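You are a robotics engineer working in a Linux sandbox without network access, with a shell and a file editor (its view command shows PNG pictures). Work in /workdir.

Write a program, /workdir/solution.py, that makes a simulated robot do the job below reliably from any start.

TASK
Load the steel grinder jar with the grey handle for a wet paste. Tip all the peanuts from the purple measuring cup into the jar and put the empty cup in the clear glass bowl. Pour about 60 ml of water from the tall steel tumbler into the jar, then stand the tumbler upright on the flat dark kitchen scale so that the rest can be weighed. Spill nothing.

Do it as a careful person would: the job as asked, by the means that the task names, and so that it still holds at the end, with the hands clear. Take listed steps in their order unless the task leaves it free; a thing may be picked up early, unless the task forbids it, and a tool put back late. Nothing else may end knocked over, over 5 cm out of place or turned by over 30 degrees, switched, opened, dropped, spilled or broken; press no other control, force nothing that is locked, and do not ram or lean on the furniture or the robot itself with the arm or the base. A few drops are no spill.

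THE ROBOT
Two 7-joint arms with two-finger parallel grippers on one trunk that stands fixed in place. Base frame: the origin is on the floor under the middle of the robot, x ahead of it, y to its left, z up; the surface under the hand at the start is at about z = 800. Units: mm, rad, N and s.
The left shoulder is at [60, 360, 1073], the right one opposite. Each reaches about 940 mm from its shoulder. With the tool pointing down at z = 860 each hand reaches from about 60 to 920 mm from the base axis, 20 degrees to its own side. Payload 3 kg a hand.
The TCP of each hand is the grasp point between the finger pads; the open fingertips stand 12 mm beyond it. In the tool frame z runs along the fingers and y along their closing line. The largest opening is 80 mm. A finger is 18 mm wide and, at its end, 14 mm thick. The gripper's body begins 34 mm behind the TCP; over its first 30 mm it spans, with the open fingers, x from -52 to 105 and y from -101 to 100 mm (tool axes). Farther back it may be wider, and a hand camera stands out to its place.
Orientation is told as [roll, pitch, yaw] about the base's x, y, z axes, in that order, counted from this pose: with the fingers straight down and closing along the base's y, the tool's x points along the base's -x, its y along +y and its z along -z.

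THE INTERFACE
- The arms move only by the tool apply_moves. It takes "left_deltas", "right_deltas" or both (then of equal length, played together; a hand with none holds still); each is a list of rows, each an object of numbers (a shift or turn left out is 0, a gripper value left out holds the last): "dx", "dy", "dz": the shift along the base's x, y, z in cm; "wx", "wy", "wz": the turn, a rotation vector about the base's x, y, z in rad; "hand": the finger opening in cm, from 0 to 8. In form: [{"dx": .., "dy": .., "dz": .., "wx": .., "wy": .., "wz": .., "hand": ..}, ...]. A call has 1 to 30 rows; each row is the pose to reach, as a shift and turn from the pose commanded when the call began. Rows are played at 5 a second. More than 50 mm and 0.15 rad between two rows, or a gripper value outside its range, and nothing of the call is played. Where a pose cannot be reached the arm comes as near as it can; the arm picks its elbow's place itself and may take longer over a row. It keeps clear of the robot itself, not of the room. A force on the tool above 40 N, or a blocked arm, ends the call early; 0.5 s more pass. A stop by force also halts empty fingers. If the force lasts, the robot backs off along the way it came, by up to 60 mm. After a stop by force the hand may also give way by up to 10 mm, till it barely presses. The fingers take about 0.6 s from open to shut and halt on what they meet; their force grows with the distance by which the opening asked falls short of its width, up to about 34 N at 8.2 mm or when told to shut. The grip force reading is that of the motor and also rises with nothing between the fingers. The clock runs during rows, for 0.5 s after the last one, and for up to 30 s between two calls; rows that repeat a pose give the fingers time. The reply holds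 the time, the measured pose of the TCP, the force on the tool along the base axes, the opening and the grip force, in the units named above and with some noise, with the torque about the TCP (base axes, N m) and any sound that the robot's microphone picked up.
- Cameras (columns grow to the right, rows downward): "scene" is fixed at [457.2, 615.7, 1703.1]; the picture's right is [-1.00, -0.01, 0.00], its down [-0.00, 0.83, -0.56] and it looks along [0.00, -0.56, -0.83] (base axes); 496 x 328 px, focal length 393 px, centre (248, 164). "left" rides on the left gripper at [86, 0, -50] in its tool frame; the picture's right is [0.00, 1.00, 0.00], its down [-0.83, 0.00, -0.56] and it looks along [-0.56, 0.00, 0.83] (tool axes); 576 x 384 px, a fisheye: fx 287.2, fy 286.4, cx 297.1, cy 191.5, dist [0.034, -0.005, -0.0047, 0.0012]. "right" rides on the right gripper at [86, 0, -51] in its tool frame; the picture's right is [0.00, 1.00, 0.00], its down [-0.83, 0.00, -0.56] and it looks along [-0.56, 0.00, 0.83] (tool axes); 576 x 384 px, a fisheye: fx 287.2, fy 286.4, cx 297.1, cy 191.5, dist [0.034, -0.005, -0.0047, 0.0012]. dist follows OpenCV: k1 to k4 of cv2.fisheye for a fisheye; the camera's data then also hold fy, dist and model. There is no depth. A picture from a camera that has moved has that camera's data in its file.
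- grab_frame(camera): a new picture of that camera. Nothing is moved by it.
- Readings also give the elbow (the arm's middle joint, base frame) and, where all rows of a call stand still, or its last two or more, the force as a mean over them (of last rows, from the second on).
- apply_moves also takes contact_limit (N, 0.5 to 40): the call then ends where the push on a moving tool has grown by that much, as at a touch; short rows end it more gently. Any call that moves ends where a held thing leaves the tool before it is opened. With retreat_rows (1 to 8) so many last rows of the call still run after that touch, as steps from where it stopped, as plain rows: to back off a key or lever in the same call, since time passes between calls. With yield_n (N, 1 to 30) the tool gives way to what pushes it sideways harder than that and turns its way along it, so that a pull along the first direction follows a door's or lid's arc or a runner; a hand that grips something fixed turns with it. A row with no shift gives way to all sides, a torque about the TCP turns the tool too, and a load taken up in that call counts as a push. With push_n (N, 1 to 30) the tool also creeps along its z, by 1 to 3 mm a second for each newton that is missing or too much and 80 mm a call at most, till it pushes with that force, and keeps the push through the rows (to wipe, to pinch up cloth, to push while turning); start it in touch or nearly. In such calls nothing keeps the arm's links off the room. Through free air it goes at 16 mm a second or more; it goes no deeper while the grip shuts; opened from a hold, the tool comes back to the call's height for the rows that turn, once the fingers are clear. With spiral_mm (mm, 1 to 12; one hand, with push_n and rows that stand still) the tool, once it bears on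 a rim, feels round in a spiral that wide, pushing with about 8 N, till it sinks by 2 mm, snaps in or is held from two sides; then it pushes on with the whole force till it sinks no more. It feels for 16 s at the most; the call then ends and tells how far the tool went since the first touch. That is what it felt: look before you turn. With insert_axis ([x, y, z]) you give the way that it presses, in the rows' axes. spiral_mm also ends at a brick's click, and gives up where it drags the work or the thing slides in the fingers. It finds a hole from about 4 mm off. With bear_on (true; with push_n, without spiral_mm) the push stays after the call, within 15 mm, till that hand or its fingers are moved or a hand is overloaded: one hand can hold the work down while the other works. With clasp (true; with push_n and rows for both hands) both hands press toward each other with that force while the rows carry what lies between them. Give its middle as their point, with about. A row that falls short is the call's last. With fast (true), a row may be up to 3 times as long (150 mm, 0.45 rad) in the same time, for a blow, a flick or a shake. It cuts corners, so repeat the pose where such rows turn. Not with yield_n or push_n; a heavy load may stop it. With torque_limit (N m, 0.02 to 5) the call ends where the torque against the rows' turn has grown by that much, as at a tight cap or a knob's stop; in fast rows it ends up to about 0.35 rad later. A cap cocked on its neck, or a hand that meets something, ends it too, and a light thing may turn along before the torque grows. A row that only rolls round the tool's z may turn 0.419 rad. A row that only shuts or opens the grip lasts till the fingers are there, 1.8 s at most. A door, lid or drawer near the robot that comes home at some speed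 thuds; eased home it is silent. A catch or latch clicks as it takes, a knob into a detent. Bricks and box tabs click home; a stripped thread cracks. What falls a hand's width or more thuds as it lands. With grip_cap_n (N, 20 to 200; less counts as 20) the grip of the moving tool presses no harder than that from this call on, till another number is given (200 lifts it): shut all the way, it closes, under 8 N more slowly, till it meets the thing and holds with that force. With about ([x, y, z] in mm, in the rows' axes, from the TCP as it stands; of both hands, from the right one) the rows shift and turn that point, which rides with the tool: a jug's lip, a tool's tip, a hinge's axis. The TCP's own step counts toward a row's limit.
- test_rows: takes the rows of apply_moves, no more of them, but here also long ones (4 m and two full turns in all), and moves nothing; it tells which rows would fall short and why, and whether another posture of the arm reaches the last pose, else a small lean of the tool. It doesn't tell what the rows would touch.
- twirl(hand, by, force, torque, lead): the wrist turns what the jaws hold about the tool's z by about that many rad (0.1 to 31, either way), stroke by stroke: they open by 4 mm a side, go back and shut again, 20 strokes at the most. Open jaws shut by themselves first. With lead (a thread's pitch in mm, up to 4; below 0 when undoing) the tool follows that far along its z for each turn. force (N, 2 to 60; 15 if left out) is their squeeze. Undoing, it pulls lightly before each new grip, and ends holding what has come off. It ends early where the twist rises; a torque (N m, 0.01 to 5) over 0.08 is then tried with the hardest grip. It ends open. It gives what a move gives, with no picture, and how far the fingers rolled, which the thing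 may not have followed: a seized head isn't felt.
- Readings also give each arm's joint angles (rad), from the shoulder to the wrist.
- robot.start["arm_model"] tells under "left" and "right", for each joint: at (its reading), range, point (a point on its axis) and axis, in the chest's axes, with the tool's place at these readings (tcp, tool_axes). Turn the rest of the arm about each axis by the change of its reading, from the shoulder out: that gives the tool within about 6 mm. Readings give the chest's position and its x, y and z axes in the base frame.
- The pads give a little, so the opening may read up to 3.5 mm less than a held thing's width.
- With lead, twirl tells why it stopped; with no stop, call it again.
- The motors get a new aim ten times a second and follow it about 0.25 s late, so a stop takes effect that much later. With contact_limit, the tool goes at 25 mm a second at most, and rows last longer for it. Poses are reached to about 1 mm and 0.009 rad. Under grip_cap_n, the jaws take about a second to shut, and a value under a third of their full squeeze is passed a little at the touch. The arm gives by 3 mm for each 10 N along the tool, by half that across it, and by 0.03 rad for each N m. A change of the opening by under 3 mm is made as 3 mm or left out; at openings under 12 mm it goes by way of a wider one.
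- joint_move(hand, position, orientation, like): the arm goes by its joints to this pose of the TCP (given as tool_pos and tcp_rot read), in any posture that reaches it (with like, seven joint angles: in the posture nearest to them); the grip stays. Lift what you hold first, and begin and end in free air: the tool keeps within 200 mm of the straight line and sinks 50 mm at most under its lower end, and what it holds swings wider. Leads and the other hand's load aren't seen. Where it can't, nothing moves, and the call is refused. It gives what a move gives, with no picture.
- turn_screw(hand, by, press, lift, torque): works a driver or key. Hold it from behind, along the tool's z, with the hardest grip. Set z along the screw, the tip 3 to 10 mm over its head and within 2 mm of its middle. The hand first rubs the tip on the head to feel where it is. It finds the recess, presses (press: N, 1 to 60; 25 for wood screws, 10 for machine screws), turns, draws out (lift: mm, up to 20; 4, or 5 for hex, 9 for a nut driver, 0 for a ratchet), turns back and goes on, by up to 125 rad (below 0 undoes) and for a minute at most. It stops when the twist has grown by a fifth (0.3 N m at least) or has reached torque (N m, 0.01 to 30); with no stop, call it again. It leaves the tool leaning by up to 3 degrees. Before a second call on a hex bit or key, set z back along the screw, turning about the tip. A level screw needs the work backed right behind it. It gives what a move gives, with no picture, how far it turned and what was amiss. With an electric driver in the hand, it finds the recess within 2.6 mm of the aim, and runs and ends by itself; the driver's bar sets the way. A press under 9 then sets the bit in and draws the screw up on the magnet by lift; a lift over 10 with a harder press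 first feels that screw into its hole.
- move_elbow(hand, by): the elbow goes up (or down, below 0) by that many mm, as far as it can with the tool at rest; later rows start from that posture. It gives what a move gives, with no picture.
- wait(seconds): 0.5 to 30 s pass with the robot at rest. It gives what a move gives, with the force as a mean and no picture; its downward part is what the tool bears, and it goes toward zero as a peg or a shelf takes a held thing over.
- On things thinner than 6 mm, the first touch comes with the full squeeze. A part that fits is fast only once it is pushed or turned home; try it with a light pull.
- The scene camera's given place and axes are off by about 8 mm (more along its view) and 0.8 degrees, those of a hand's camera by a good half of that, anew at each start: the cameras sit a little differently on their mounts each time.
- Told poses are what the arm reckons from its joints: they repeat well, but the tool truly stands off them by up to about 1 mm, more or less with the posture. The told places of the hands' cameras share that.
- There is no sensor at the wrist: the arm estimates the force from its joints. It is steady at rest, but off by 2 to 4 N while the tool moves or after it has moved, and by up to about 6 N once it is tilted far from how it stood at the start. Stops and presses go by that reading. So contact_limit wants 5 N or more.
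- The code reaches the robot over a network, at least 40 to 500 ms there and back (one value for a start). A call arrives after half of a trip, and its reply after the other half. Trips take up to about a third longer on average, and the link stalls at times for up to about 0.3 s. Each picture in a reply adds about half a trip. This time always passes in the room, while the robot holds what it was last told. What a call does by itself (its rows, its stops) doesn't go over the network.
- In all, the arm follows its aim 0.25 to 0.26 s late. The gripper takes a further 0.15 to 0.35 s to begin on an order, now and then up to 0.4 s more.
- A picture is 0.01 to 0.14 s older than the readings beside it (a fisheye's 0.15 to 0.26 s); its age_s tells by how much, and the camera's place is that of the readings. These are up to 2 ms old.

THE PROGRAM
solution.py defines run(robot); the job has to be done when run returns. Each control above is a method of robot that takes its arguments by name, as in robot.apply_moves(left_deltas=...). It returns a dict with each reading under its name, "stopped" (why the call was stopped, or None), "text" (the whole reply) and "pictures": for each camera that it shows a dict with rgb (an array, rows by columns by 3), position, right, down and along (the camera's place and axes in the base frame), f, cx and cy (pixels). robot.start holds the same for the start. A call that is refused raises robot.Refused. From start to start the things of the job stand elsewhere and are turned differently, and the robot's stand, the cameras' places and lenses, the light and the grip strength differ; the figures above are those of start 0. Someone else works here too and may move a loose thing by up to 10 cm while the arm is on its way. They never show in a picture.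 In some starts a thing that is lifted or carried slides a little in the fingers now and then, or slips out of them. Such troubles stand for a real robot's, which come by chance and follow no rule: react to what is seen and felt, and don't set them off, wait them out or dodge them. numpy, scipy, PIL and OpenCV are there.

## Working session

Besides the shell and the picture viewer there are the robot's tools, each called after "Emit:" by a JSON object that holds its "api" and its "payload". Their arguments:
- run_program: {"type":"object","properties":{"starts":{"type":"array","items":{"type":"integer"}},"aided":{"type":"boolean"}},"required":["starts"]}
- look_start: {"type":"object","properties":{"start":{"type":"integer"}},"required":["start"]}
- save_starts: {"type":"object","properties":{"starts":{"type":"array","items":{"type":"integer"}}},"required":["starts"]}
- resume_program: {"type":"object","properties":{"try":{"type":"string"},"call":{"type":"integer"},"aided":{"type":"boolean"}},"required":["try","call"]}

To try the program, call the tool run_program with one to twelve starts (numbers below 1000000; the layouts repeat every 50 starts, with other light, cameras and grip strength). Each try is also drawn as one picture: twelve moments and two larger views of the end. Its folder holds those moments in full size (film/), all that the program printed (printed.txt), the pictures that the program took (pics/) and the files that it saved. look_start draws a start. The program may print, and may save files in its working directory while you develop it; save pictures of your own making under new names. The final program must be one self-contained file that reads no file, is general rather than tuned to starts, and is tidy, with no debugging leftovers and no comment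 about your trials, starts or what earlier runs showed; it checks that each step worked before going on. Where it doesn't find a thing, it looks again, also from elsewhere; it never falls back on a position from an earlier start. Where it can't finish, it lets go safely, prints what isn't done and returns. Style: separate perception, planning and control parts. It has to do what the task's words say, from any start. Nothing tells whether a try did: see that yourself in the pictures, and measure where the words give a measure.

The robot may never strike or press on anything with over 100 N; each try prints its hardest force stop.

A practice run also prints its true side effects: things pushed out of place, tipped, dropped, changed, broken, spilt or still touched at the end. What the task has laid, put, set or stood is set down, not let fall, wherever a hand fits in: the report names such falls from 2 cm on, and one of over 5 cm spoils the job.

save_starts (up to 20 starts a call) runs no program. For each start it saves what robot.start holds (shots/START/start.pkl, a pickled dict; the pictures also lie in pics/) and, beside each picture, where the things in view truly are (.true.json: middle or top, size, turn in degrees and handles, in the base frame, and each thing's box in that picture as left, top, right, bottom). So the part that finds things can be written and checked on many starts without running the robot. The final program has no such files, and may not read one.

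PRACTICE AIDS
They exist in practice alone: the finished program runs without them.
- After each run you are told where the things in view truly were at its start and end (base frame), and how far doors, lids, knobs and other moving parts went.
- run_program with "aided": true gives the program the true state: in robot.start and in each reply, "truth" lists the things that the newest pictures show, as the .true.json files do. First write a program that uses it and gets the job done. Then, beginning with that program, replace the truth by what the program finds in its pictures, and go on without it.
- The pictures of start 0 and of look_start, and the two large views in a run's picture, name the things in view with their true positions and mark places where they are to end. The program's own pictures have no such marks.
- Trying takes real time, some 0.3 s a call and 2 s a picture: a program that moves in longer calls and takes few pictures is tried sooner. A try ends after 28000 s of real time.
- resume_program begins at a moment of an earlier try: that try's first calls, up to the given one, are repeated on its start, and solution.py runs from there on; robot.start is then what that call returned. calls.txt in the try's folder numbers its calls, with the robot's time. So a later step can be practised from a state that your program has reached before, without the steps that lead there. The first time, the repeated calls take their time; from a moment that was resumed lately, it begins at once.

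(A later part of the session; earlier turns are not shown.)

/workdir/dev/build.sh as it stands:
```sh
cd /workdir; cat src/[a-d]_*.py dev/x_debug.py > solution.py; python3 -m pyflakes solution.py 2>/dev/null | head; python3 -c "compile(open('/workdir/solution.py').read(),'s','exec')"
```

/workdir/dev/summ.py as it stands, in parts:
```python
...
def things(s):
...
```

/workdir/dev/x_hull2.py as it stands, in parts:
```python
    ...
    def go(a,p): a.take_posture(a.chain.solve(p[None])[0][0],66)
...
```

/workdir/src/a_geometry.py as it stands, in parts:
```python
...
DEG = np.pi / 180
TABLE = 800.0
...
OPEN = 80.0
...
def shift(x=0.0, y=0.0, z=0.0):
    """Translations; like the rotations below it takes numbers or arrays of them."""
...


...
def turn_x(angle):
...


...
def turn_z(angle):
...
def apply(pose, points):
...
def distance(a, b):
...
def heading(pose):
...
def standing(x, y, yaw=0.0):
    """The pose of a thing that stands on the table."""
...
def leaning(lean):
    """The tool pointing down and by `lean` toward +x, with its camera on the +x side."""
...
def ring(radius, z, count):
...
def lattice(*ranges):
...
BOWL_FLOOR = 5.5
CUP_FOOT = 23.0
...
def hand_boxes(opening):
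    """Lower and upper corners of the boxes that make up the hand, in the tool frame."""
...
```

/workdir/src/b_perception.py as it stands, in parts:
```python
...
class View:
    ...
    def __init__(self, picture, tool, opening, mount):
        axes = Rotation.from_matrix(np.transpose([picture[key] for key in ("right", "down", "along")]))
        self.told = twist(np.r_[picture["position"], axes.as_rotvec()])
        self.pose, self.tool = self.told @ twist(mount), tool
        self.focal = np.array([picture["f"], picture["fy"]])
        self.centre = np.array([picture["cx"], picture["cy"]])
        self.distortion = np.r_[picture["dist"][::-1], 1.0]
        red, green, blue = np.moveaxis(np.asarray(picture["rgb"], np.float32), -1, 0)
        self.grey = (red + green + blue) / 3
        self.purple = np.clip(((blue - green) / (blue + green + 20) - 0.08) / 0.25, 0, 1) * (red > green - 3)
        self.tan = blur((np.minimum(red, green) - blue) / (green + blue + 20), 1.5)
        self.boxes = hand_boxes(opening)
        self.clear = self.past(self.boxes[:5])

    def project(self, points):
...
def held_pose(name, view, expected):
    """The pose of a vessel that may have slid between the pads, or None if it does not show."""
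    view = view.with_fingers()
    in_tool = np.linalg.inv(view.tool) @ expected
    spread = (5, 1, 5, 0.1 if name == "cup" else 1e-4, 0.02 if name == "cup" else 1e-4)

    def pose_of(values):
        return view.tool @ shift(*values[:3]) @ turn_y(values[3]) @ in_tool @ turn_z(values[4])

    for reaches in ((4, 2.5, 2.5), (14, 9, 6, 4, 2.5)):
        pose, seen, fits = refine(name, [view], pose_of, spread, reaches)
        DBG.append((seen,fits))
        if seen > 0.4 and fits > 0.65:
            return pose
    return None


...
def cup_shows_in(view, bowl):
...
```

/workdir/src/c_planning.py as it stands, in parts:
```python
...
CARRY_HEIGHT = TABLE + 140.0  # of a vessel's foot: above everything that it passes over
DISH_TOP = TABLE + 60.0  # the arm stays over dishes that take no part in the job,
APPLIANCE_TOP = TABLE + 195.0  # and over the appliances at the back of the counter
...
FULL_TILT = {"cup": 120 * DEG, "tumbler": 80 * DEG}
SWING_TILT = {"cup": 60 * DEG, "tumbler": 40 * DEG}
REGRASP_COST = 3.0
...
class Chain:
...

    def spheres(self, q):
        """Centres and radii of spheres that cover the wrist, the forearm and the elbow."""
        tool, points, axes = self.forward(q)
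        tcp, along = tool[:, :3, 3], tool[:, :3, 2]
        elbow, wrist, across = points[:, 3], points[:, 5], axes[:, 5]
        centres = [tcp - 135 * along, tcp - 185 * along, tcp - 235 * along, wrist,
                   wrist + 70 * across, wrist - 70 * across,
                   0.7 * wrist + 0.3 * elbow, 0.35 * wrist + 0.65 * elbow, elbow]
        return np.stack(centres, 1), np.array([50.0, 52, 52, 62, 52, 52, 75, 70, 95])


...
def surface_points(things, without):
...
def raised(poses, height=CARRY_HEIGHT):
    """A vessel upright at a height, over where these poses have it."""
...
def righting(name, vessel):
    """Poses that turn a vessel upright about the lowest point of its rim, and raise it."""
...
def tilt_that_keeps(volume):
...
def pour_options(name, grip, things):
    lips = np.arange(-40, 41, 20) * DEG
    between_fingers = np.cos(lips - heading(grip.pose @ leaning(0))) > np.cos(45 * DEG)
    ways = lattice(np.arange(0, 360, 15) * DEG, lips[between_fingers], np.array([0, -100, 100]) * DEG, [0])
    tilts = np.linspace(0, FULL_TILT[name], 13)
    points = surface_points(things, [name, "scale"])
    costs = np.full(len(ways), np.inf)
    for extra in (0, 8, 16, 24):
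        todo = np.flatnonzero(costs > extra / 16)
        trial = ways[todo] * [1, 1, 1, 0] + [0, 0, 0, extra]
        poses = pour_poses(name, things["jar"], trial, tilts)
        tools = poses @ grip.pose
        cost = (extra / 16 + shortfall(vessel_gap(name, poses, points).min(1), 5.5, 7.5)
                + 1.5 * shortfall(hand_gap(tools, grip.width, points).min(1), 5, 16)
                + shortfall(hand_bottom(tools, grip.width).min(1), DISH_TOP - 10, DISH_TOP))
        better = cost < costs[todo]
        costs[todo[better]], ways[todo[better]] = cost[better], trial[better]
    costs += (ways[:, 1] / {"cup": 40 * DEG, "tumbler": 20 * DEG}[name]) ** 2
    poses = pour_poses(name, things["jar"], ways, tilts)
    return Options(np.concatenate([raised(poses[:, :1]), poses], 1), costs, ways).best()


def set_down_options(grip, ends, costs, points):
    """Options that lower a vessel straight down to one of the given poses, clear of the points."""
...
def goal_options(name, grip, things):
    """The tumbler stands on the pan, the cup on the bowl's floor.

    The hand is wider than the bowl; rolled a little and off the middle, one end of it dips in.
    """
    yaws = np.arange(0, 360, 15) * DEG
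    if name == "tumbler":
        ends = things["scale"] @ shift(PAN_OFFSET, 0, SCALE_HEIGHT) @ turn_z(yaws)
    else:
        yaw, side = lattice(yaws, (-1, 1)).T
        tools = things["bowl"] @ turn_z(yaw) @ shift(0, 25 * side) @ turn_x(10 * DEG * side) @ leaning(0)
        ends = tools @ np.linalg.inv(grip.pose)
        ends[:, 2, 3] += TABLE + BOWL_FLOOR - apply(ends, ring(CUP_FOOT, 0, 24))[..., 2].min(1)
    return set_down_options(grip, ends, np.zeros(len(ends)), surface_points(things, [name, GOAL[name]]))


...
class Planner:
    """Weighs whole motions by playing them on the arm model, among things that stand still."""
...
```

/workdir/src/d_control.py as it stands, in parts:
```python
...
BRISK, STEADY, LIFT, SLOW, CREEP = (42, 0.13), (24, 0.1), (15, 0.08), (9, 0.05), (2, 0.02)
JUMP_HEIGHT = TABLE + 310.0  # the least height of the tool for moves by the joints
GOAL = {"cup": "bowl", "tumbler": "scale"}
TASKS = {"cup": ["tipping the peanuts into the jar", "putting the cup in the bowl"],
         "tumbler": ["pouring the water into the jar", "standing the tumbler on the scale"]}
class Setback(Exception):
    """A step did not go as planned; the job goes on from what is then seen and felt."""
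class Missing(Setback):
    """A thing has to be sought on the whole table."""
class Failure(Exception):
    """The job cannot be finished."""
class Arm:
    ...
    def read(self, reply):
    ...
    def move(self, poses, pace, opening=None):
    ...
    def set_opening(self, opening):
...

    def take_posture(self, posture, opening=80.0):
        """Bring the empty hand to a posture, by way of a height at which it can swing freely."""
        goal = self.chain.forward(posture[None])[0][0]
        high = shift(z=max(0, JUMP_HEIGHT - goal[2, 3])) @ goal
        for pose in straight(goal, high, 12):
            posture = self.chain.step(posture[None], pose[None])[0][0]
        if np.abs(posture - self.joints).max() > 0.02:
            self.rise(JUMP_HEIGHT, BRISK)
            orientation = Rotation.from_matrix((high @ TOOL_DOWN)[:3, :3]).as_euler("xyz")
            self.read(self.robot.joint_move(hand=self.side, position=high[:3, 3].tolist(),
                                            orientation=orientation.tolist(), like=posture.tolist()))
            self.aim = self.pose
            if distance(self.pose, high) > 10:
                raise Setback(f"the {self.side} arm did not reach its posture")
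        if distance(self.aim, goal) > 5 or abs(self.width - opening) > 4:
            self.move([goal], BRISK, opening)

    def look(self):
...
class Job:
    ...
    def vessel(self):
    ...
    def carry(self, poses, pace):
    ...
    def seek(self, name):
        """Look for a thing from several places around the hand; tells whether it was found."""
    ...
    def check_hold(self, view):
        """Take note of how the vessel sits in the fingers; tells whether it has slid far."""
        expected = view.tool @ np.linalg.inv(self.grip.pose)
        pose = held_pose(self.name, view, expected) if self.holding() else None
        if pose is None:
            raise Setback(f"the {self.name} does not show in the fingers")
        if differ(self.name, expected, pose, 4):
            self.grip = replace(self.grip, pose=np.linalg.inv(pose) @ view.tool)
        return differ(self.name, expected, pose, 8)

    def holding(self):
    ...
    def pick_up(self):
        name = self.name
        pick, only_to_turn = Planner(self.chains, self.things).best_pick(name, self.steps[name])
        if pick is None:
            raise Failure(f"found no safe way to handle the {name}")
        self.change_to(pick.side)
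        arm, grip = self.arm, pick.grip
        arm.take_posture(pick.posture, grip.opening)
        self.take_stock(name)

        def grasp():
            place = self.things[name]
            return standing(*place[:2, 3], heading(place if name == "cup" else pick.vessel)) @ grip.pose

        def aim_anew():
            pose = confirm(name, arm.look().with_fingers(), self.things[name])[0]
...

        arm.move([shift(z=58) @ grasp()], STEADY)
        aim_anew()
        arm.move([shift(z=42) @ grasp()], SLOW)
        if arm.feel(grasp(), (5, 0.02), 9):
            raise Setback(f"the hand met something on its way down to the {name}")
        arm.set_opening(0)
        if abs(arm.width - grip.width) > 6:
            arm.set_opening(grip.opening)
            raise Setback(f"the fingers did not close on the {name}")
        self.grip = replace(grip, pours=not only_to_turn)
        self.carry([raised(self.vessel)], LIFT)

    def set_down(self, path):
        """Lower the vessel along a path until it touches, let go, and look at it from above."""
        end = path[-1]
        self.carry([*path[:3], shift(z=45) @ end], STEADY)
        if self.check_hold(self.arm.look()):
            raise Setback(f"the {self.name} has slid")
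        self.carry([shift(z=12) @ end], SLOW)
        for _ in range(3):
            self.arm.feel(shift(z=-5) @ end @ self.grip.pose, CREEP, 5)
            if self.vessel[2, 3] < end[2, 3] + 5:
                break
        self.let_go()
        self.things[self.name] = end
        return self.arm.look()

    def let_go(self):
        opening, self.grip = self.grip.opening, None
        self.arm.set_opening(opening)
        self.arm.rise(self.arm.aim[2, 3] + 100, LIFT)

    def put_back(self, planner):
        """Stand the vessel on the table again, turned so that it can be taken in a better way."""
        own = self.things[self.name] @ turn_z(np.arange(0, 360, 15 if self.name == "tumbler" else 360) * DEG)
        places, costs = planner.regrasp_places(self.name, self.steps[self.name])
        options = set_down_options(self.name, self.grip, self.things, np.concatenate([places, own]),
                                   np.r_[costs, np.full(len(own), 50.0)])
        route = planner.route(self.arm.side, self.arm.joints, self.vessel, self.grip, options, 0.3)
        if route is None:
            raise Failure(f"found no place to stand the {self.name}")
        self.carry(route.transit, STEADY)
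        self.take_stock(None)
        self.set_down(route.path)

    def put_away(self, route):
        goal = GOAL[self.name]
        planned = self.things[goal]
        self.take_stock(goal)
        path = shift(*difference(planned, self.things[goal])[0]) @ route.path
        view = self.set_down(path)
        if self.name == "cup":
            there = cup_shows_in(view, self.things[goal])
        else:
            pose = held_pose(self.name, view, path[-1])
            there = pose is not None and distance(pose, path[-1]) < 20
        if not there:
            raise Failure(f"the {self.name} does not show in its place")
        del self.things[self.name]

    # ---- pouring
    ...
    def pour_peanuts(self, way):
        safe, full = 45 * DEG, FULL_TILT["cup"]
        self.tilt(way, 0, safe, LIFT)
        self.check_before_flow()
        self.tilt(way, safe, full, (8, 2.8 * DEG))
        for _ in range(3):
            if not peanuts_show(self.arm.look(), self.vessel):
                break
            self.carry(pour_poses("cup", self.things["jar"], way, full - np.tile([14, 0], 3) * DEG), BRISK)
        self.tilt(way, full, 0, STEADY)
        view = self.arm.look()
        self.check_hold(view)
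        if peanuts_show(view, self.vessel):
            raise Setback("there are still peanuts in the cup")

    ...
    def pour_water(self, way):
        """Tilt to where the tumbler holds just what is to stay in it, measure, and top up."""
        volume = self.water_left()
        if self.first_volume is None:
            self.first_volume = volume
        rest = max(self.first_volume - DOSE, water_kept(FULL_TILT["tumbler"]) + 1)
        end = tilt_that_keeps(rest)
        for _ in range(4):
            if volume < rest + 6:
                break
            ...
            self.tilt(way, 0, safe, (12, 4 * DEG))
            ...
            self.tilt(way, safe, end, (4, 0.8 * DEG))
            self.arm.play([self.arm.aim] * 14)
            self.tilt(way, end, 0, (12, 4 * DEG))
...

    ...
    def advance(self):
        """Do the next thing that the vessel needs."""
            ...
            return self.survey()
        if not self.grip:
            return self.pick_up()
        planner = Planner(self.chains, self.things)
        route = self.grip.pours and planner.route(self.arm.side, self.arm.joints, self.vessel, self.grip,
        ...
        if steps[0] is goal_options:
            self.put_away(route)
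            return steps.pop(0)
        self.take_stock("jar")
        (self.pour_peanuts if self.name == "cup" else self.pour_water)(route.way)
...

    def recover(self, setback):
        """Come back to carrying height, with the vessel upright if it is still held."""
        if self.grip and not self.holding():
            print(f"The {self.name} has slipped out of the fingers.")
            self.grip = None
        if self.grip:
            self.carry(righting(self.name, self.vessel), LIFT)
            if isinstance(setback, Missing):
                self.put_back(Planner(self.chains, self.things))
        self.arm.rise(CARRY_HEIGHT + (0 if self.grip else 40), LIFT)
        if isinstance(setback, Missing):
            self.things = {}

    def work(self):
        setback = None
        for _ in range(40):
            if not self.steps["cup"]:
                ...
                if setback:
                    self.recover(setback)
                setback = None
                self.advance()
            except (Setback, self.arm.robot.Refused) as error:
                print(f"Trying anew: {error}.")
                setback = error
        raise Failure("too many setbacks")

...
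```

```bash
cd /workdir && python3 - <<'EOF'
def sub(p,*pairs):
    s=open(p).read()
    for a,b in pairs:
        assert s.count(a)==1,(p,a,s.count(a))
        s=s.replace(a,b)
    open(p,'w').write(s)
open('dev/sub.py','w').write('''def sub(p,*pairs):
    s=open(p).read()
    for a,b in pairs:
        assert s.count(a)==1,(p,a,s.count(a))
        s=s.replace(a,b)
    open(p,'w').write(s)
A,B,C,D=['/workdir/src/'+n+'.py' for n in('a_geometry','b_perception','c_planning','d_control')]
''')
sub('src/c_planning.py',
('''        yaw, side = lattice(yaws, (-1, 1)).T
        tools = things["bowl"] @ turn_z(yaw) @ shift(0, 25 * side) @ turn_x(10 * DEG * side) @ leaning(0)
        ends = tools @ np.linalg.inv(grip.pose)
        ends[:, 2, 3] += TABLE + BOWL_FLOOR - apply(ends, ring(CUP_FOOT, 0, 24))[..., 2].min(1)
    return set_down_options(grip, ends, np.zeros(len(ends)), surface_points(things, [name, GOAL[name]]))
''','''        yaw, side, lean = lattice(yaws, (-1, 1), (0, 12, 24)).T
        lowest = np.interp(lean, (0, 12, 24), (45, 50, 60))
        tools = (things["bowl"] @ turn_z(yaw) @ shift(lean, 25 * side, lowest)
                 @ turn_x(10 * DEG * side) @ leaning(lean * DEG))
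        ends = tools @ np.linalg.inv(grip.pose)
        over_floor = apply(ends, ring(CUP_FOOT, 0, 24))[..., 2].min(1) - TABLE - BOWL_FLOOR
        ends[:, 2, 3] -= np.minimum(over_floor, 0)
        costs = (np.maximum(over_floor, 0) / 10) ** 2 + 4 * (1 - ends[:, 2, 2])
    return set_down_options(grip, ends, costs, surface_points(things, [name, GOAL[name]]))


def at_goal(name, things):
    return np.linalg.norm((things[name] - things[GOAL[name]])[:2, 3]) < 60
'''),
('''SCALE_HEIGHT) @ turn_z(yaws)
''','''SCALE_HEIGHT) @ turn_z(yaws)
        costs = np.zeros(len(ends))
'''),
("for extra in (0, 8, 16, 24):","for extra in range(0, 41, 8):"),
('''    def spheres(self, q):''','''    def aloft(self, pose):
        """A tool pose raised to where the hand can swing freely, and drawn in if it is far out."""
        rise = max(JUMP_HEIGHT - pose[2, 3], 0)
        out = pose[:2, 3] - self.shoulder[:2]
        reach = np.linalg.norm(out)
        return shift(*(-out / reach * np.clip(reach - 600, 0, rise / 2)), rise) @ pose

    def spheres(self, q):'''),
('''DISH_TOP = TABLE''','''JUMP_HEIGHT = TABLE + 310.0  # the least height of the tool for moves by the joints
DISH_TOP = TABLE'''),
)
sub('src/b_perception.py',
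('''spread = (5, 1, 5, 0.1 if name == "cup" else 1e-4, 0.02 if name == "cup" else 1e-4)''','''spread = (5, 1, 5, 0.1, 0.1) if name == "cup" else (5, 1, 5, 1e-4, 1e-4)'''),
('''        self.boxes = hand_boxes(opening)
''','''        self.boxes = hand_boxes(opening)
        self.boxes[4] += [[-3], [3]]
'''))
sub('src/d_control.py',
('''JUMP_HEIGHT = TABLE + 310.0  # the least height of the tool for moves by the joints
GOAL = {"cup": "bowl", "tumbler": "scale"}
''',''),
('''    def take_posture(self, posture, opening=80.0):''','''    def take_posture(self, posture):'''),
('''        high = shift(z=max(0, JUMP_HEIGHT - goal[2, 3])) @ goal
''','''        high = self.chain.aloft(goal)
'''),
('''            self.rise(JUMP_HEIGHT, BRISK)
''','''            self.rise(CARRY_HEIGHT, STEADY)
            if self.aim[2, 3] < JUMP_HEIGHT - 5:
                self.move([self.chain.aloft(self.aim)], BRISK)
'''),
('''abs(self.width - opening) > 4:
            self.move([goal], BRISK, opening)''','''self.width < OPEN - 4:
            self.move([goal], BRISK, OPEN)'''),
('''        expected = view.tool @ np.linalg.inv(self.grip.pose)
        pose = held_pose(self.name, view, expected) if self.holding() else None
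        if pose is None:
            raise Setback(f"the {self.name} does not show in the fingers")
''','''        if not self.holding():
            raise Setback("the fingers are empty")
        if not self.grip.pours:
            return False
        expected = view.tool @ np.linalg.inv(self.grip.pose)
        pose = held_pose(self.name, view, expected)
        if pose is None:
            raise Setback(f"the {self.name} does not show in the fingers")
'''),
('''arm.take_posture(pick.posture, grip.opening)''','''arm.take_posture(pick.posture)'''),
('''arm.set_opening(grip.opening)''','''arm.set_opening(OPEN)'''),
('''    def set_down(self, path):
        """Lower the vessel along a path until it touches, let go, and look at it from above."""
''','''    def set_down(self, path, beyond=5.0):
        """Lower the vessel along a path, and so far beyond it, until it touches, and let go."""
'''),
('''shift(z=-5) @ end @ self.grip.pose, CREEP''','''shift(z=-beyond) @ end @ self.grip.pose, CREEP'''),
('''        self.let_go()
        self.things[self.name] = end
        return self.arm.look()
''','''        self.things[self.name] = standing(*end[:2, 3], heading(end))
        self.let_go()
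'''),
('''        opening, self.grip = self.grip.opening, None
        self.arm.set_opening(opening)
        self.arm.rise(self.arm.aim[2, 3] + 100, LIFT)
''','''        self.arm.set_opening(min(self.grip.width + 13, OPEN))
        self.grip = None
        self.arm.rise(self.arm.aim[2, 3] + 100, LIFT)
'''),
('''        options = set_down_options(self.name, self.grip, self.things, np.concatenate([places, own]),
                                   np.r_[costs, np.full(len(own), 50.0)])
''','''        options = set_down_options(self.grip, np.concatenate([places, own]), np.r_[costs, np.full(len(own), 50.0)],
                                   surface_points(self.things, [self.name]))
'''),
('''        view = self.set_down(path)
        if self.name == "cup":
            there = cup_shows_in(view, self.things[goal])
        else:
            pose = held_pose(self.name, view, path[-1])
            there = pose is not None and distance(pose, path[-1]) < 20
        if not there:
            raise Failure(f"the {self.name} does not show in its place")
        del self.things[self.name]
''','''        self.set_down(path, 5.0 if goal == "scale" else 0.0)
        for _ in range(3):
            view = self.arm.look()
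            if cup_shows_in(view, self.things[goal]) if goal == "bowl" else tumbler_shows_at(view, path[-1]):
                return
            self.arm.rise(self.arm.aim[2, 3] + 25, LIFT)
        raise Missing(f"the {self.name} does not show in its place")
'''),
('''        safe, full = 45 * DEG, FULL_TILT["cup"]''','''        safe, full = SWING_TILT["cup"], FULL_TILT["cup"]'''),
('''        end = tilt_that_keeps(rest)
        for _ in range(4):
            if volume < rest + 6:''','''        end = tilt_that_keeps(rest - 2)
        for _ in range(4):
            if volume < rest + 5:'''),
('''[self.arm.aim] * 14''','''[self.arm.aim] * 28'''),
('''        if not self.grip:
            return self.pick_up()
''','''        if not self.grip and steps == [goal_options] and at_goal(self.name, self.things):
            del self.things[self.name]
            return steps.pop(0)
        if not self.grip:
            return self.pick_up()
'''),
('''            self.put_away(route)
            return steps.pop(0)
''','''            return self.put_away(route)
'''),
('''    def recover(self, setback):
        """Come back to carrying height, with the vessel upright if it is still held."""
        if self.grip and not self.holding():
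            print(f"The {self.name} has slipped out of the fingers.")
            self.grip = None
        if self.grip:
            self.carry(righting(self.name, self.vessel), LIFT)
            if isinstance(setback, Missing):
                self.put_back(Planner(self.chains, self.things))
        self.arm.rise(CARRY_HEIGHT + (0 if self.grip else 40), LIFT)
        if isinstance(setback, Missing):
            self.things = {}

    def work(self):
        setback = None
        for _ in range(40):''','''    def recover(self, start_afresh):
        """Come back to carrying height, with the vessel upright if it is still held."""
        if self.holding():
            self.carry(righting(self.name, self.vessel), LIFT)
            if start_afresh:
                self.grip = replace(self.grip, pours=False)
                self.put_back(Planner(self.chains, self.things))
        elif self.grip:
            print(f"The {self.name} has slipped out of the fingers.")
            self.things[self.name] = standing(*self.vessel[:2, 3], heading(self.vessel))
            above, self.grip = raised(self.vessel) @ self.grip.pose, None
            self.arm.move([above], LIFT)
            self.arm.set_opening(OPEN)
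            start_afresh = not self.seek(self.name)
        else:
            self.arm.rise(CARRY_HEIGHT + 40, LIFT)
        if start_afresh:
            self.things = {}

    def work(self):
        setback, in_a_row = None, 0
        for _ in range(50):'''),
('''                    self.recover(setback)
                setback = None
                self.advance()
''','''                    self.recover(isinstance(setback, Missing) or in_a_row % 4 == 0)
                self.advance()
                setback, in_a_row = None, 0
'''),
('''                setback = error
''','''                setback, in_a_row = error, in_a_row + 1
'''),
)
sub('src/b_perception.py',('''DBG=[]''','''

def tumbler_shows_at(view, place):
    pose = held_pose("tumbler", view, place)
    return pose is not None and distance(pose, place) < 20
DBG=[]'''))
sub('src/c_planning.py',('''SWING_TILT = {"cup": 60 * DEG, "tumbler": 40 * DEG}''','''SWING_TILT = {"cup": 50 * DEG, "tumbler": 35 * DEG}'''),
('''    costs += (ways[:, 1] / {"cup": 40 * DEG, "tumbler": 20 * DEG}[name]) ** 2''','''    costs += (ways[:, 1] / {"cup": 40 * DEG, "tumbler": 20 * DEG}[name]) ** 2
    costs += np.abs(ways[:, 2]) * {"cup": 0.2, "tumbler": 1.0}[name]'''))
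EOF
sh dev/build.sh; (python3 dev/tp.py 0 10 > /tmp/a.txt & python3 dev/tp.py 10 20 > /tmp/b.txt; wait; cat /tmp/a.txt /tmp/b.txt); grep -h measure_water runs/009*/log.txt runs/010*/log.txt | cut -c1-140
```

```text
0 | l lean36 yaw-0 c4.3 pour[105, 0, 0, 24]2.8 goal1.0 | l lean34 yaw-0 c0.6 pour[30, 0, 0, 0]0.4 goal0.2 28s
1 | l lean36 yaw-0 c5.0 pour[240, 0, 0, 24]3.3 goal0.9 | l lean34 yaw-0 c0.5 pour[60, 0, 0, 0]0.3 goal0.2 26s
2 | l lean36 yaw-0 c8.6 pour[240, 20, 0, 24]3.1 goal6.3 | r lean34 yaw-0 c0.7 pour[120, 0, 0, 0]0.4 goal0.1 26s
3 | l lean36 yaw-0 c8.7 pour[120, 0, 100, 24]3.4 table1.9 | r lean28 yaw-0 c1.0 goal0.8 | l lean34 yaw-0 c1.4 pour[255, 0, 0, 8]1.0 goal0.2 29s
4 | l lean36 yaw-0 c8.4 pour[120, 0, 100, 24]3.1 table1.8 | r lean28 yaw-0 c1.2 goal1.0 | l lean34 yaw-0 c0.4 pour[60, 0, 0, 0]0.2 goal0.2 30s
5 | l lean36 yaw-0 c5.1 pour[105, 20, 100, 24]3.8 goal0.9 | l lean34 yaw-0 c2.3 pour[75, 20, 0, 0]1.9 goal0.2 25s
6 | r lean36 yaw-0 c6.7 pour[270, -20, -100, 24]4.5 goal1.2 | l lean34 yaw-0 c6.3 pour[60, 20, 0, 0]3.8 goal0.5 28s
7 | r lean36 yaw-0 c6.1 pour[255, 0, -100, 24]3.1 goal2.1 | l lean34 yaw-0 c1.3 pour[45, 0, 0, 0]0.8 goal0.2 27s
8 | l lean36 yaw-0 c9.1 pour[105, 0, 100, 24]3.7 table2.0 | r lean28 yaw-0 c1.0 goal0.8 | l lean34 yaw-0 c0.5 pour[45, 0, 0, 0]0.3 goal0.2 33s
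9 | l lean36 yaw-0 c6.3 pour[105, 20, 100, 24]3.5 goal1.8 | l lean34 yaw-0 c2.2 pour[60, 20, 0, 0]1.7 goal0.2 29s
10 | r lean0 yaw155 c0.5 table4.3 | l lean36 yaw-0 c3.9 pour[120, 0, 0, 24]2.7 goal0.9 | l lean34 yaw-0 c0.6 pour[30, 0, 0, 0]0.4 goal0.2 48s
11 | r lean36 yaw20 c9.6 pour[180, -20, -100, 32]5.7 goal2.2 | r lean34 yaw-0 c1.6 pour[300, -20, 0, 0]1.4 goal0.1 30s
12 | l lean36 yaw-20 c9.8 pour[105, 0, 100, 24]4.0 table2.1 | r lean28 yaw-0 c0.9 goal0.8 | l lean34 yaw-0 c4.6 pour[75, 20, 0, 0]3.0 goal0.4 29s
13 | l lean0 yaw-0 c0.0 table4.9 | l lean36 yaw-0 c4.7 pour[120, 0, 100, 24]3.4 goal0.9 | l lean34 yaw-0 c0.7 pour[45, 0, 0, 0]0.5 goal0.2 57s
14 | r lean36 yaw-0 c7.3 pour[255, 0, -100, 24]3.5 goal2.4 | l lean34 yaw-0 c0.6 pour[60, 0, 0, 0]0.3 goal0.2 30s
15 | l lean36 yaw-0 c8.8 pour[105, 0, 100, 16]3.3 table1.8 | r lean28 yaw-0 c1.3 goal1.1 | l lean34 yaw-0 c0.4 pour[60, 0, 0, 0]0.2 goal0.2 30s
16 | l lean36 yaw-0 c4.7 pour[120, 0, 100, 24]2.8 goal1.3 | l lean34 yaw-0 c0.5 pour[60, 0, 0, 0]0.3 goal0.2 27s
17 | l lean36 yaw-0 c6.5 pour[240, 20, 0, 24]3.0 goal2.6 | r lean34 yaw-0 c0.4 pour[300, 0, 0, 0]0.2 goal0.1 29s
18 | l lean18 yaw-0 c0.0 table4.4 | l lean36 yaw-0 c4.2 pour[120, 0, 100, 24]3.0 goal0.9 | l lean34 yaw-0 c0.6 pour[60, 0, 0, 0]0.3 goal0.2 56s
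19 | l lean36 yaw-0 c4.4 pour[120, 0, 100, 24]3.1 goal0.9 | l lean34 yaw-0 c0.5 pour[60, 0, 0, 0]0.3 goal0.2 28s
 167.3 measure_water [] (<709.5 63.2 941.3 yaw 60.0 tilt 0.6>, 155.61) ((0.71, 0.95), 0.88, (0.71, 0.95), 0.88) 
 189.2 measure_water [] (<706.1 64.9 925.9 yaw 60.0 tilt -0.3>, 101.48) ((0.71, 0.95), 0.87, (0.71, 0.95), 0.87) 
 353.3 measure_water [] (<783.2 189.8 941.3 yaw -105.0 tilt 0.5>, 158.07) ((0.76, 1.00), 1.00, (0.76, 1.00), 1.00) 
 373.7 measure_water [] (<784.5 189.0 925.7 yaw -105.0 tilt 0.3>, 107.67) ((0.79, 1.00), 0.99, (0.79, 1.00), 0.99) 
 392.6 measure_water [] (<785.1 190.1 925.9 yaw -105.0 tilt -0.1>, 98.29) ((0.78, 1.00), 1.00, (0.78, 1.00), 1.00) 
 339.5 measure_water [] (<665.8 91.5 940.8 yaw 60.0 tilt 0.8>, 156.45) ((0.73, 1.00), 0.86, (0.73, 0.99), 0.86) 
 360.9 measure_water [] (<670.0 96.8 926.6 yaw 60.0 tilt -0.9>, 100.89) ((0.74, 0.99), 0.88, (0.74, 0.98), 0.88) grep: runs/009*/log.txt: No such file or directory
```

Emit:
{"api": "run_program", "payload": {"starts": [0,2,3,4,6,10], "aided": true}}

```text
start 0: the program ran to its end; ended at 239 s after 106 calls; force stops 0; side effects: none; picture: runs/016_start0/film.png
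truly, at the start (base frame, mm): measuring cup middle [368.0, -65.0, 817.0], turned -12.0 degrees; grinder jar middle [699.0, 158.0, 856.0], turned 90.0 degrees; glass mixing bowl middle [373.0, -328.0, 844.0], turned 163.0 degrees; water tumbler middle [550.0, -82.0, 848.0], turned 16.0 degrees; kitchen scale pan top [428.0, 300.0, 818.0], turned -90.0 degrees; lid latch middle [699.0, 85.0, 904.0], slid to 0.0 (shut 0.0, open 9.0); coconut slice middle [679.0, -139.0, 811.0], turned -102.0 degrees; tablespoon middle [671.0, -195.0, 809.0], turned -101.0 degrees; coconut slice middle [690.0, -139.0, 808.0], turned -101.0 degrees; coconut slice middle [674.0, -128.0, 806.0], turned -101.0 degrees; jar spindle middle [699.0, 181.0, 831.0], turned to -0.0 degrees (shut 0.0, open 360.0); grinder jar lid middle [645.0, 335.0, 823.0], turned -90.0 degrees
truly, at the end (base frame, mm): measuring cup middle [358.0, -322.0, 824.0], turned -172.0 degrees; grinder jar middle [699.0, 158.0, 856.0], turned 90.0 degrees; glass mixing bowl middle [373.0, -328.0, 844.0], turned 163.0 degrees; water tumbler middle [421.0, 302.0, 866.0], turned 61.0 degrees; kitchen scale pan top [428.0, 300.0, 818.0], turned -90.0 degrees
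truly, parts that move: lid latch slides from 0 (shut) to 9 (open) mm: 0 at the start, 0 to 0 on the way, 0 at the end; jar spindle turns from 0 (shut) to 360 (open) degrees: -0 at the start, -0 to -0 on the way, -0 at the end; kitchen scale tare button slides from 0 (shut) to 2 (open) mm: -0 at the start, -0 to -0 on the way, -0 at the end; pulse button slides from 0 (shut) to 4 (open) mm: -0 at the start, -0 to -0 on the way, -0 at the end; speed dial turns from 0 (shut) to 135 (open) degrees: 0 at the start, 0 to 0 on the way, 0 at the end
Poured 64 ml of water.
The job is done.

start 2: the program ran to its end; ended at 241 s after 107 calls; force stops 0; side effects: none; picture: runs/016_start2/film.png
truly, at the start (base frame, mm): measuring cup middle [453.0, -201.0, 817.0], turned -1.0 degrees; grinder jar middle [701.0, 63.0, 856.0], turned -138.0 degrees; glass mixing bowl middle [341.0, -430.0, 844.0], turned 87.0 degrees; water tumbler middle [293.0, 85.0, 848.0], turned -82.0 degrees; kitchen scale pan top [428.0, 250.0, 818.0], turned -90.0 degrees; lid latch middle [755.0, 112.0, 904.0], slid to 0.0 (shut 0.0, open 9.0); kitchen scale middle [410.0, 250.0, 809.0], turned -90.0 degrees; grinder jar lid middle [645.0, 285.0, 823.0], turned -90.0 degrees
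truly, at the end (base frame, mm): measuring cup middle [338.0, -416.0, 824.0], turned 117.0 degrees; grinder jar middle [701.0, 63.0, 856.0], turned -138.0 degrees; glass mixing bowl middle [341.0, -430.0, 844.0], turned 87.0 degrees; water tumbler middle [430.0, 248.0, 866.0], turned -142.0 degrees
truly, parts that move: lid latch slides from 0 (shut) to 9 (open) mm: 0 at the start, 0 to 0 on the way, 0 at the end; jar spindle turns from 0 (shut) to 360 (open) degrees: -0 at the start, -0 to -0 on the way, 0 at the end; kitchen scale tare button slides from 0 (shut) to 2 (open) mm: -0 at the start, -0 to -0 on the way, -0 at the end; pulse button slides from 0 (shut) to 4 (open) mm: -0 at the start, -0 to -0 on the way, -0 at the end; speed dial turns from 0 (shut) to 135 (open) degrees: 0 at the start, 0 to 0 on the way, 0 at the end
Trying anew: the left arm fell short of its aim.
Poured 61 ml of water.
The job is done.

start 3: the program ran to its end; ended at 332 s after 155 calls; force stops 0; side effects: none; picture: runs/016_start3/film.png
truly, at the start (base frame, mm): measuring cup middle [576.0, -60.0, 817.0], turned -22.0 degrees; grinder jar middle [789.0, 153.0, 856.0], turned -143.0 degrees; glass mixing bowl middle [430.0, -423.0, 844.0], turned 57.0 degrees; water tumbler middle [427.0, 92.0, 848.0], turned -24.0 degrees; kitchen scale pan top [478.0, 300.0, 818.0], turned -90.0 degrees; kitchen scale middle [460.0, 300.0, 809.0], turned -90.0 degrees; tablespoon middle [721.0, -195.0, 809.0], turned -101.0 degrees; kitchen scale tare button middle [374.0, 245.0, 819.0], slid to -0.0 (shut 0.0, open 2.0); coconut slice middle [729.0, -139.0, 811.0], turned -102.0 degrees; coconut slice middle [724.0, -128.0, 806.0], turned -101.0 degrees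; coconut slice middle [740.0, -140.0, 808.0], turned -101.0 degrees; grinder jar lid middle [695.0, 335.0, 823.0], turned -90.0 degrees
truly, at the end (base frame, mm): measuring cup middle [454.0, -416.0, 830.0], turned -29.0 degrees; grinder jar middle [789.0, 153.0, 856.0], turned -143.0 degrees; glass mixing bowl middle [430.0, -423.0, 844.0], turned 56.0 degrees; water tumbler middle [474.0, 300.0, 866.0], turned 40.0 degrees; kitchen scale pan top [478.0, 300.0, 818.0], turned -90.0 degrees
truly, parts that move: kitchen scale tare button slides from 0 (shut) to 2 (open) mm: -0 at the start, -0 to -0 on the way, -0 at the end; jar spindle turns from 0 (shut) to 360 (open) degrees: -0 at the start, -0 to -0 on the way, 0 at the end; lid latch slides from 0 (shut) to 9 (open) mm: 0 at the start, 0 to 0 on the way, 0 at the end; pulse button slides from 0 (shut) to 4 (open) mm: -0 at the start, -0 to -0 on the way, -0 at the end; speed dial turns from 0 (shut) to 135 (open) degrees: 0 at the start, 0 to 0 on the way, 0 at the end; drive coupler turns from 0 (shut) to 360 (open) degrees: -0 at the start, -0 to -0 on the way, -0 at the end
Trying anew: the cup is no longer under the hand.
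Trying anew: the cup has been moved.
Poured 62 ml of water.
The job is done.

start 4: the program ran to its end; ended at 329 s after 149 calls; force stops 0; side effects: none; picture: runs/016_start4/film.png
truly, at the start (base frame, mm): measuring cup middle [408.0, -16.0, 817.0], turned -59.0 degrees; grinder jar middle [710.0, 126.0, 856.0], turned 137.0 degrees; glass mixing bowl middle [399.0, -455.0, 844.0], turned 118.0 degrees; water tumbler middle [580.0, -97.0, 848.0], turned -95.0 degrees; kitchen scale pan top [428.0, 300.0, 818.0], turned -90.0 degrees; tablespoon middle [671.0, -195.0, 809.0], turned -101.0 degrees; kitchen scale middle [410.0, 300.0, 809.0], turned -90.0 degrees; coconut slice middle [679.0, -139.0, 811.0], turned -102.0 degrees; coconut slice middle [690.0, -139.0, 808.0], turned -101.0 degrees; coconut slice middle [674.0, -128.0, 806.0], turned -101.0 degrees; kitchen scale tare button middle [324.0, 245.0, 819.0], slid to -0.0 (shut 0.0, open 2.0); lid latch middle [763.0, 77.0, 904.0], slid to 0.0 (shut 0.0, open 9.0); jar spindle middle [693.0, 142.0, 831.0], turned to -0.0 degrees (shut 0.0, open 360.0); grinder jar lid middle [645.0, 335.0, 823.0], turned -90.0 degrees
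truly, at the end (base frame, mm): measuring cup middle [413.0, -457.0, 824.0], turned -28.0 degrees; grinder jar middle [710.0, 126.0, 856.0], turned 137.0 degrees; glass mixing bowl middle [399.0, -455.0, 844.0], turned 117.0 degrees; water tumbler middle [424.0, 298.0, 866.0], turned -32.0 degrees; kitchen scale pan top [428.0, 300.0, 818.0], turned -90.0 degrees
truly, parts that move: kitchen scale tare button slides from 0 (shut) to 2 (open) mm: -0 at the start, -0 to -0 on the way, -0 at the end; lid latch slides from 0 (shut) to 9 (open) mm: 0 at the start, 0 to 0 on the way, 0 at the end; jar spindle turns from 0 (shut) to 360 (open) degrees: -0 at the start, -0 to -0 on the way, -0 at the end; pulse button slides from 0 (shut) to 4 (open) mm: -0 at the start, -0 to -0 on the way, -0 at the end; speed dial turns from 0 (shut) to 135 (open) degrees: 0 at the start, 0 to 0 on the way, 0 at the end
Trying anew: the fingers did not close on the cup.
Trying anew: the cup has been moved.
Poured 57 ml of water.
The job is done.

start 6: the program ran to its end; ended at 231 s after 103 calls; force stops 0; side effects: none; picture: runs/016_start6/film.png
truly, at the start (base frame, mm): measuring cup middle [367.0, -79.0, 817.0], turned 110.0 degrees; grinder jar middle [781.0, 13.0, 856.0], turned -24.0 degrees; glass mixing bowl middle [425.0, -305.0, 844.0], turned -151.0 degrees; water tumbler middle [597.0, 43.0, 848.0], turned 111.0 degrees; kitchen scale pan top [478.0, 300.0, 818.0], turned -90.0 degrees; lid latch middle [715.0, 44.0, 904.0], slid to 0.0 (shut 0.0, open 9.0); kitchen scale middle [460.0, 300.0, 809.0], turned -90.0 degrees; kitchen scale tare button middle [374.0, 245.0, 819.0], slid to -0.0 (shut 0.0, open 2.0); tablespoon middle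 [721.0, -195.0, 809.0], turned -101.0 degrees; coconut slice middle [729.0, -139.0, 811.0], turned -102.0 degrees; coconut slice middle [724.0, -128.0, 806.0], turned -101.0 degrees; coconut slice middle [740.0, -139.0, 808.0], turned -101.0 degrees
truly, at the end (base frame, mm): measuring cup middle [440.0, -299.0, 824.0], turned 53.0 degrees; grinder jar middle [781.0, 13.0, 856.0], turned -24.0 degrees; glass mixing bowl middle [425.0, -305.0, 844.0], turned -151.0 degrees; water tumbler middle [473.0, 301.0, 866.0], turned 107.0 degrees; kitchen scale pan top [478.0, 300.0, 818.0], turned -90.0 degrees
truly, parts that move: lid latch slides from 0 (shut) to 9 (open) mm: 0 at the start, 0 to 0 on the way, 0 at the end; kitchen scale tare button slides from 0 (shut) to 2 (open) mm: -0 at the start, -0 to -0 on the way, -0 at the end; jar spindle turns from 0 (shut) to 360 (open) degrees: -0 at the start, -0 to -0 on the way, -0 at the end; pulse button slides from 0 (shut) to 4 (open) mm: -0 at the start, -0 to -0 on the way, -0 at the end; speed dial turns from 0 (shut) to 135 (open) degrees: 0 at the start, 0 to 0 on the way, 0 at the end; drive coupler turns from 0 (shut) to 360 (open) degrees: -0 at the start, -0 to -0 on the way, -0 at the end
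Poured 57 ml of water.
The job is done.

start 10: the program ran to its end; ended at 316 s after 125 calls; force stops 0; side effects: none; picture: runs/016_start10/film.png
truly, at the start (base frame, mm): measuring cup middle [368.0, 62.0, 817.0], turned 73.0 degrees; grinder jar middle [627.0, 135.0, 856.0], turned 92.0 degrees; glass mixing bowl middle [391.0, -226.0, 844.0], turned 73.0 degrees; water tumbler middle [480.0, 40.0, 848.0], turned -136.0 degrees; kitchen scale pan top [378.0, 300.0, 818.0], turned -90.0 degrees; pulse button middle [740.0, 431.0, 874.0], slid to -0.0 (shut 0.0, open 4.0); grinder jar lid middle [595.0, 335.0, 823.0], turned -90.0 degrees; steel bowl middle [565.0, 500.0, 828.0], turned -90.0 degrees; drive coupler middle [840.0, 470.0, 954.0], turned to -0.0 degrees (shut 0.0, open 360.0); lid latch middle [629.0, 62.0, 904.0], slid to 0.0 (shut 0.0, open 9.0); speed dial middle [735.0, 485.0, 868.0], turned to 0.0 degrees (shut 0.0, open 135.0)
truly, at the end (base frame, mm): measuring cup middle [385.0, -238.0, 823.0], turned -107.0 degrees; grinder jar middle [627.0, 135.0, 856.0], turned 92.0 degrees; glass mixing bowl middle [391.0, -226.0, 844.0], turned 73.0 degrees; water tumbler middle [380.0, 301.0, 866.0], turned -91.0 degrees; kitchen scale pan top [378.0, 300.0, 818.0], turned -90.0 degrees
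truly, parts that move: pulse button slides from 0 (shut) to 4 (open) mm: -0 at the start, -0 to -0 on the way, -0 at the end; drive coupler turns from 0 (shut) to 360 (open) degrees: -0 at the start, -0 to -0 on the way, -0 at the end; lid latch slides from 0 (shut) to 9 (open) mm: 0 at the start, 0 to 0 on the way, 0 at the end; speed dial turns from 0 (shut) to 135 (open) degrees: 0 at the start, 0 to 0 on the way, 0 at the end; jar spindle turns from 0 (shut) to 360 (open) degrees: -0 at the start, -0 to -0 on the way, 0 at the end; kitchen scale tare button slides from 0 (shut) to 2 (open) mm: -0 at the start, -0 to -0 on the way, -0 at the end
Poured 57 ml of water.
The job is done.
```

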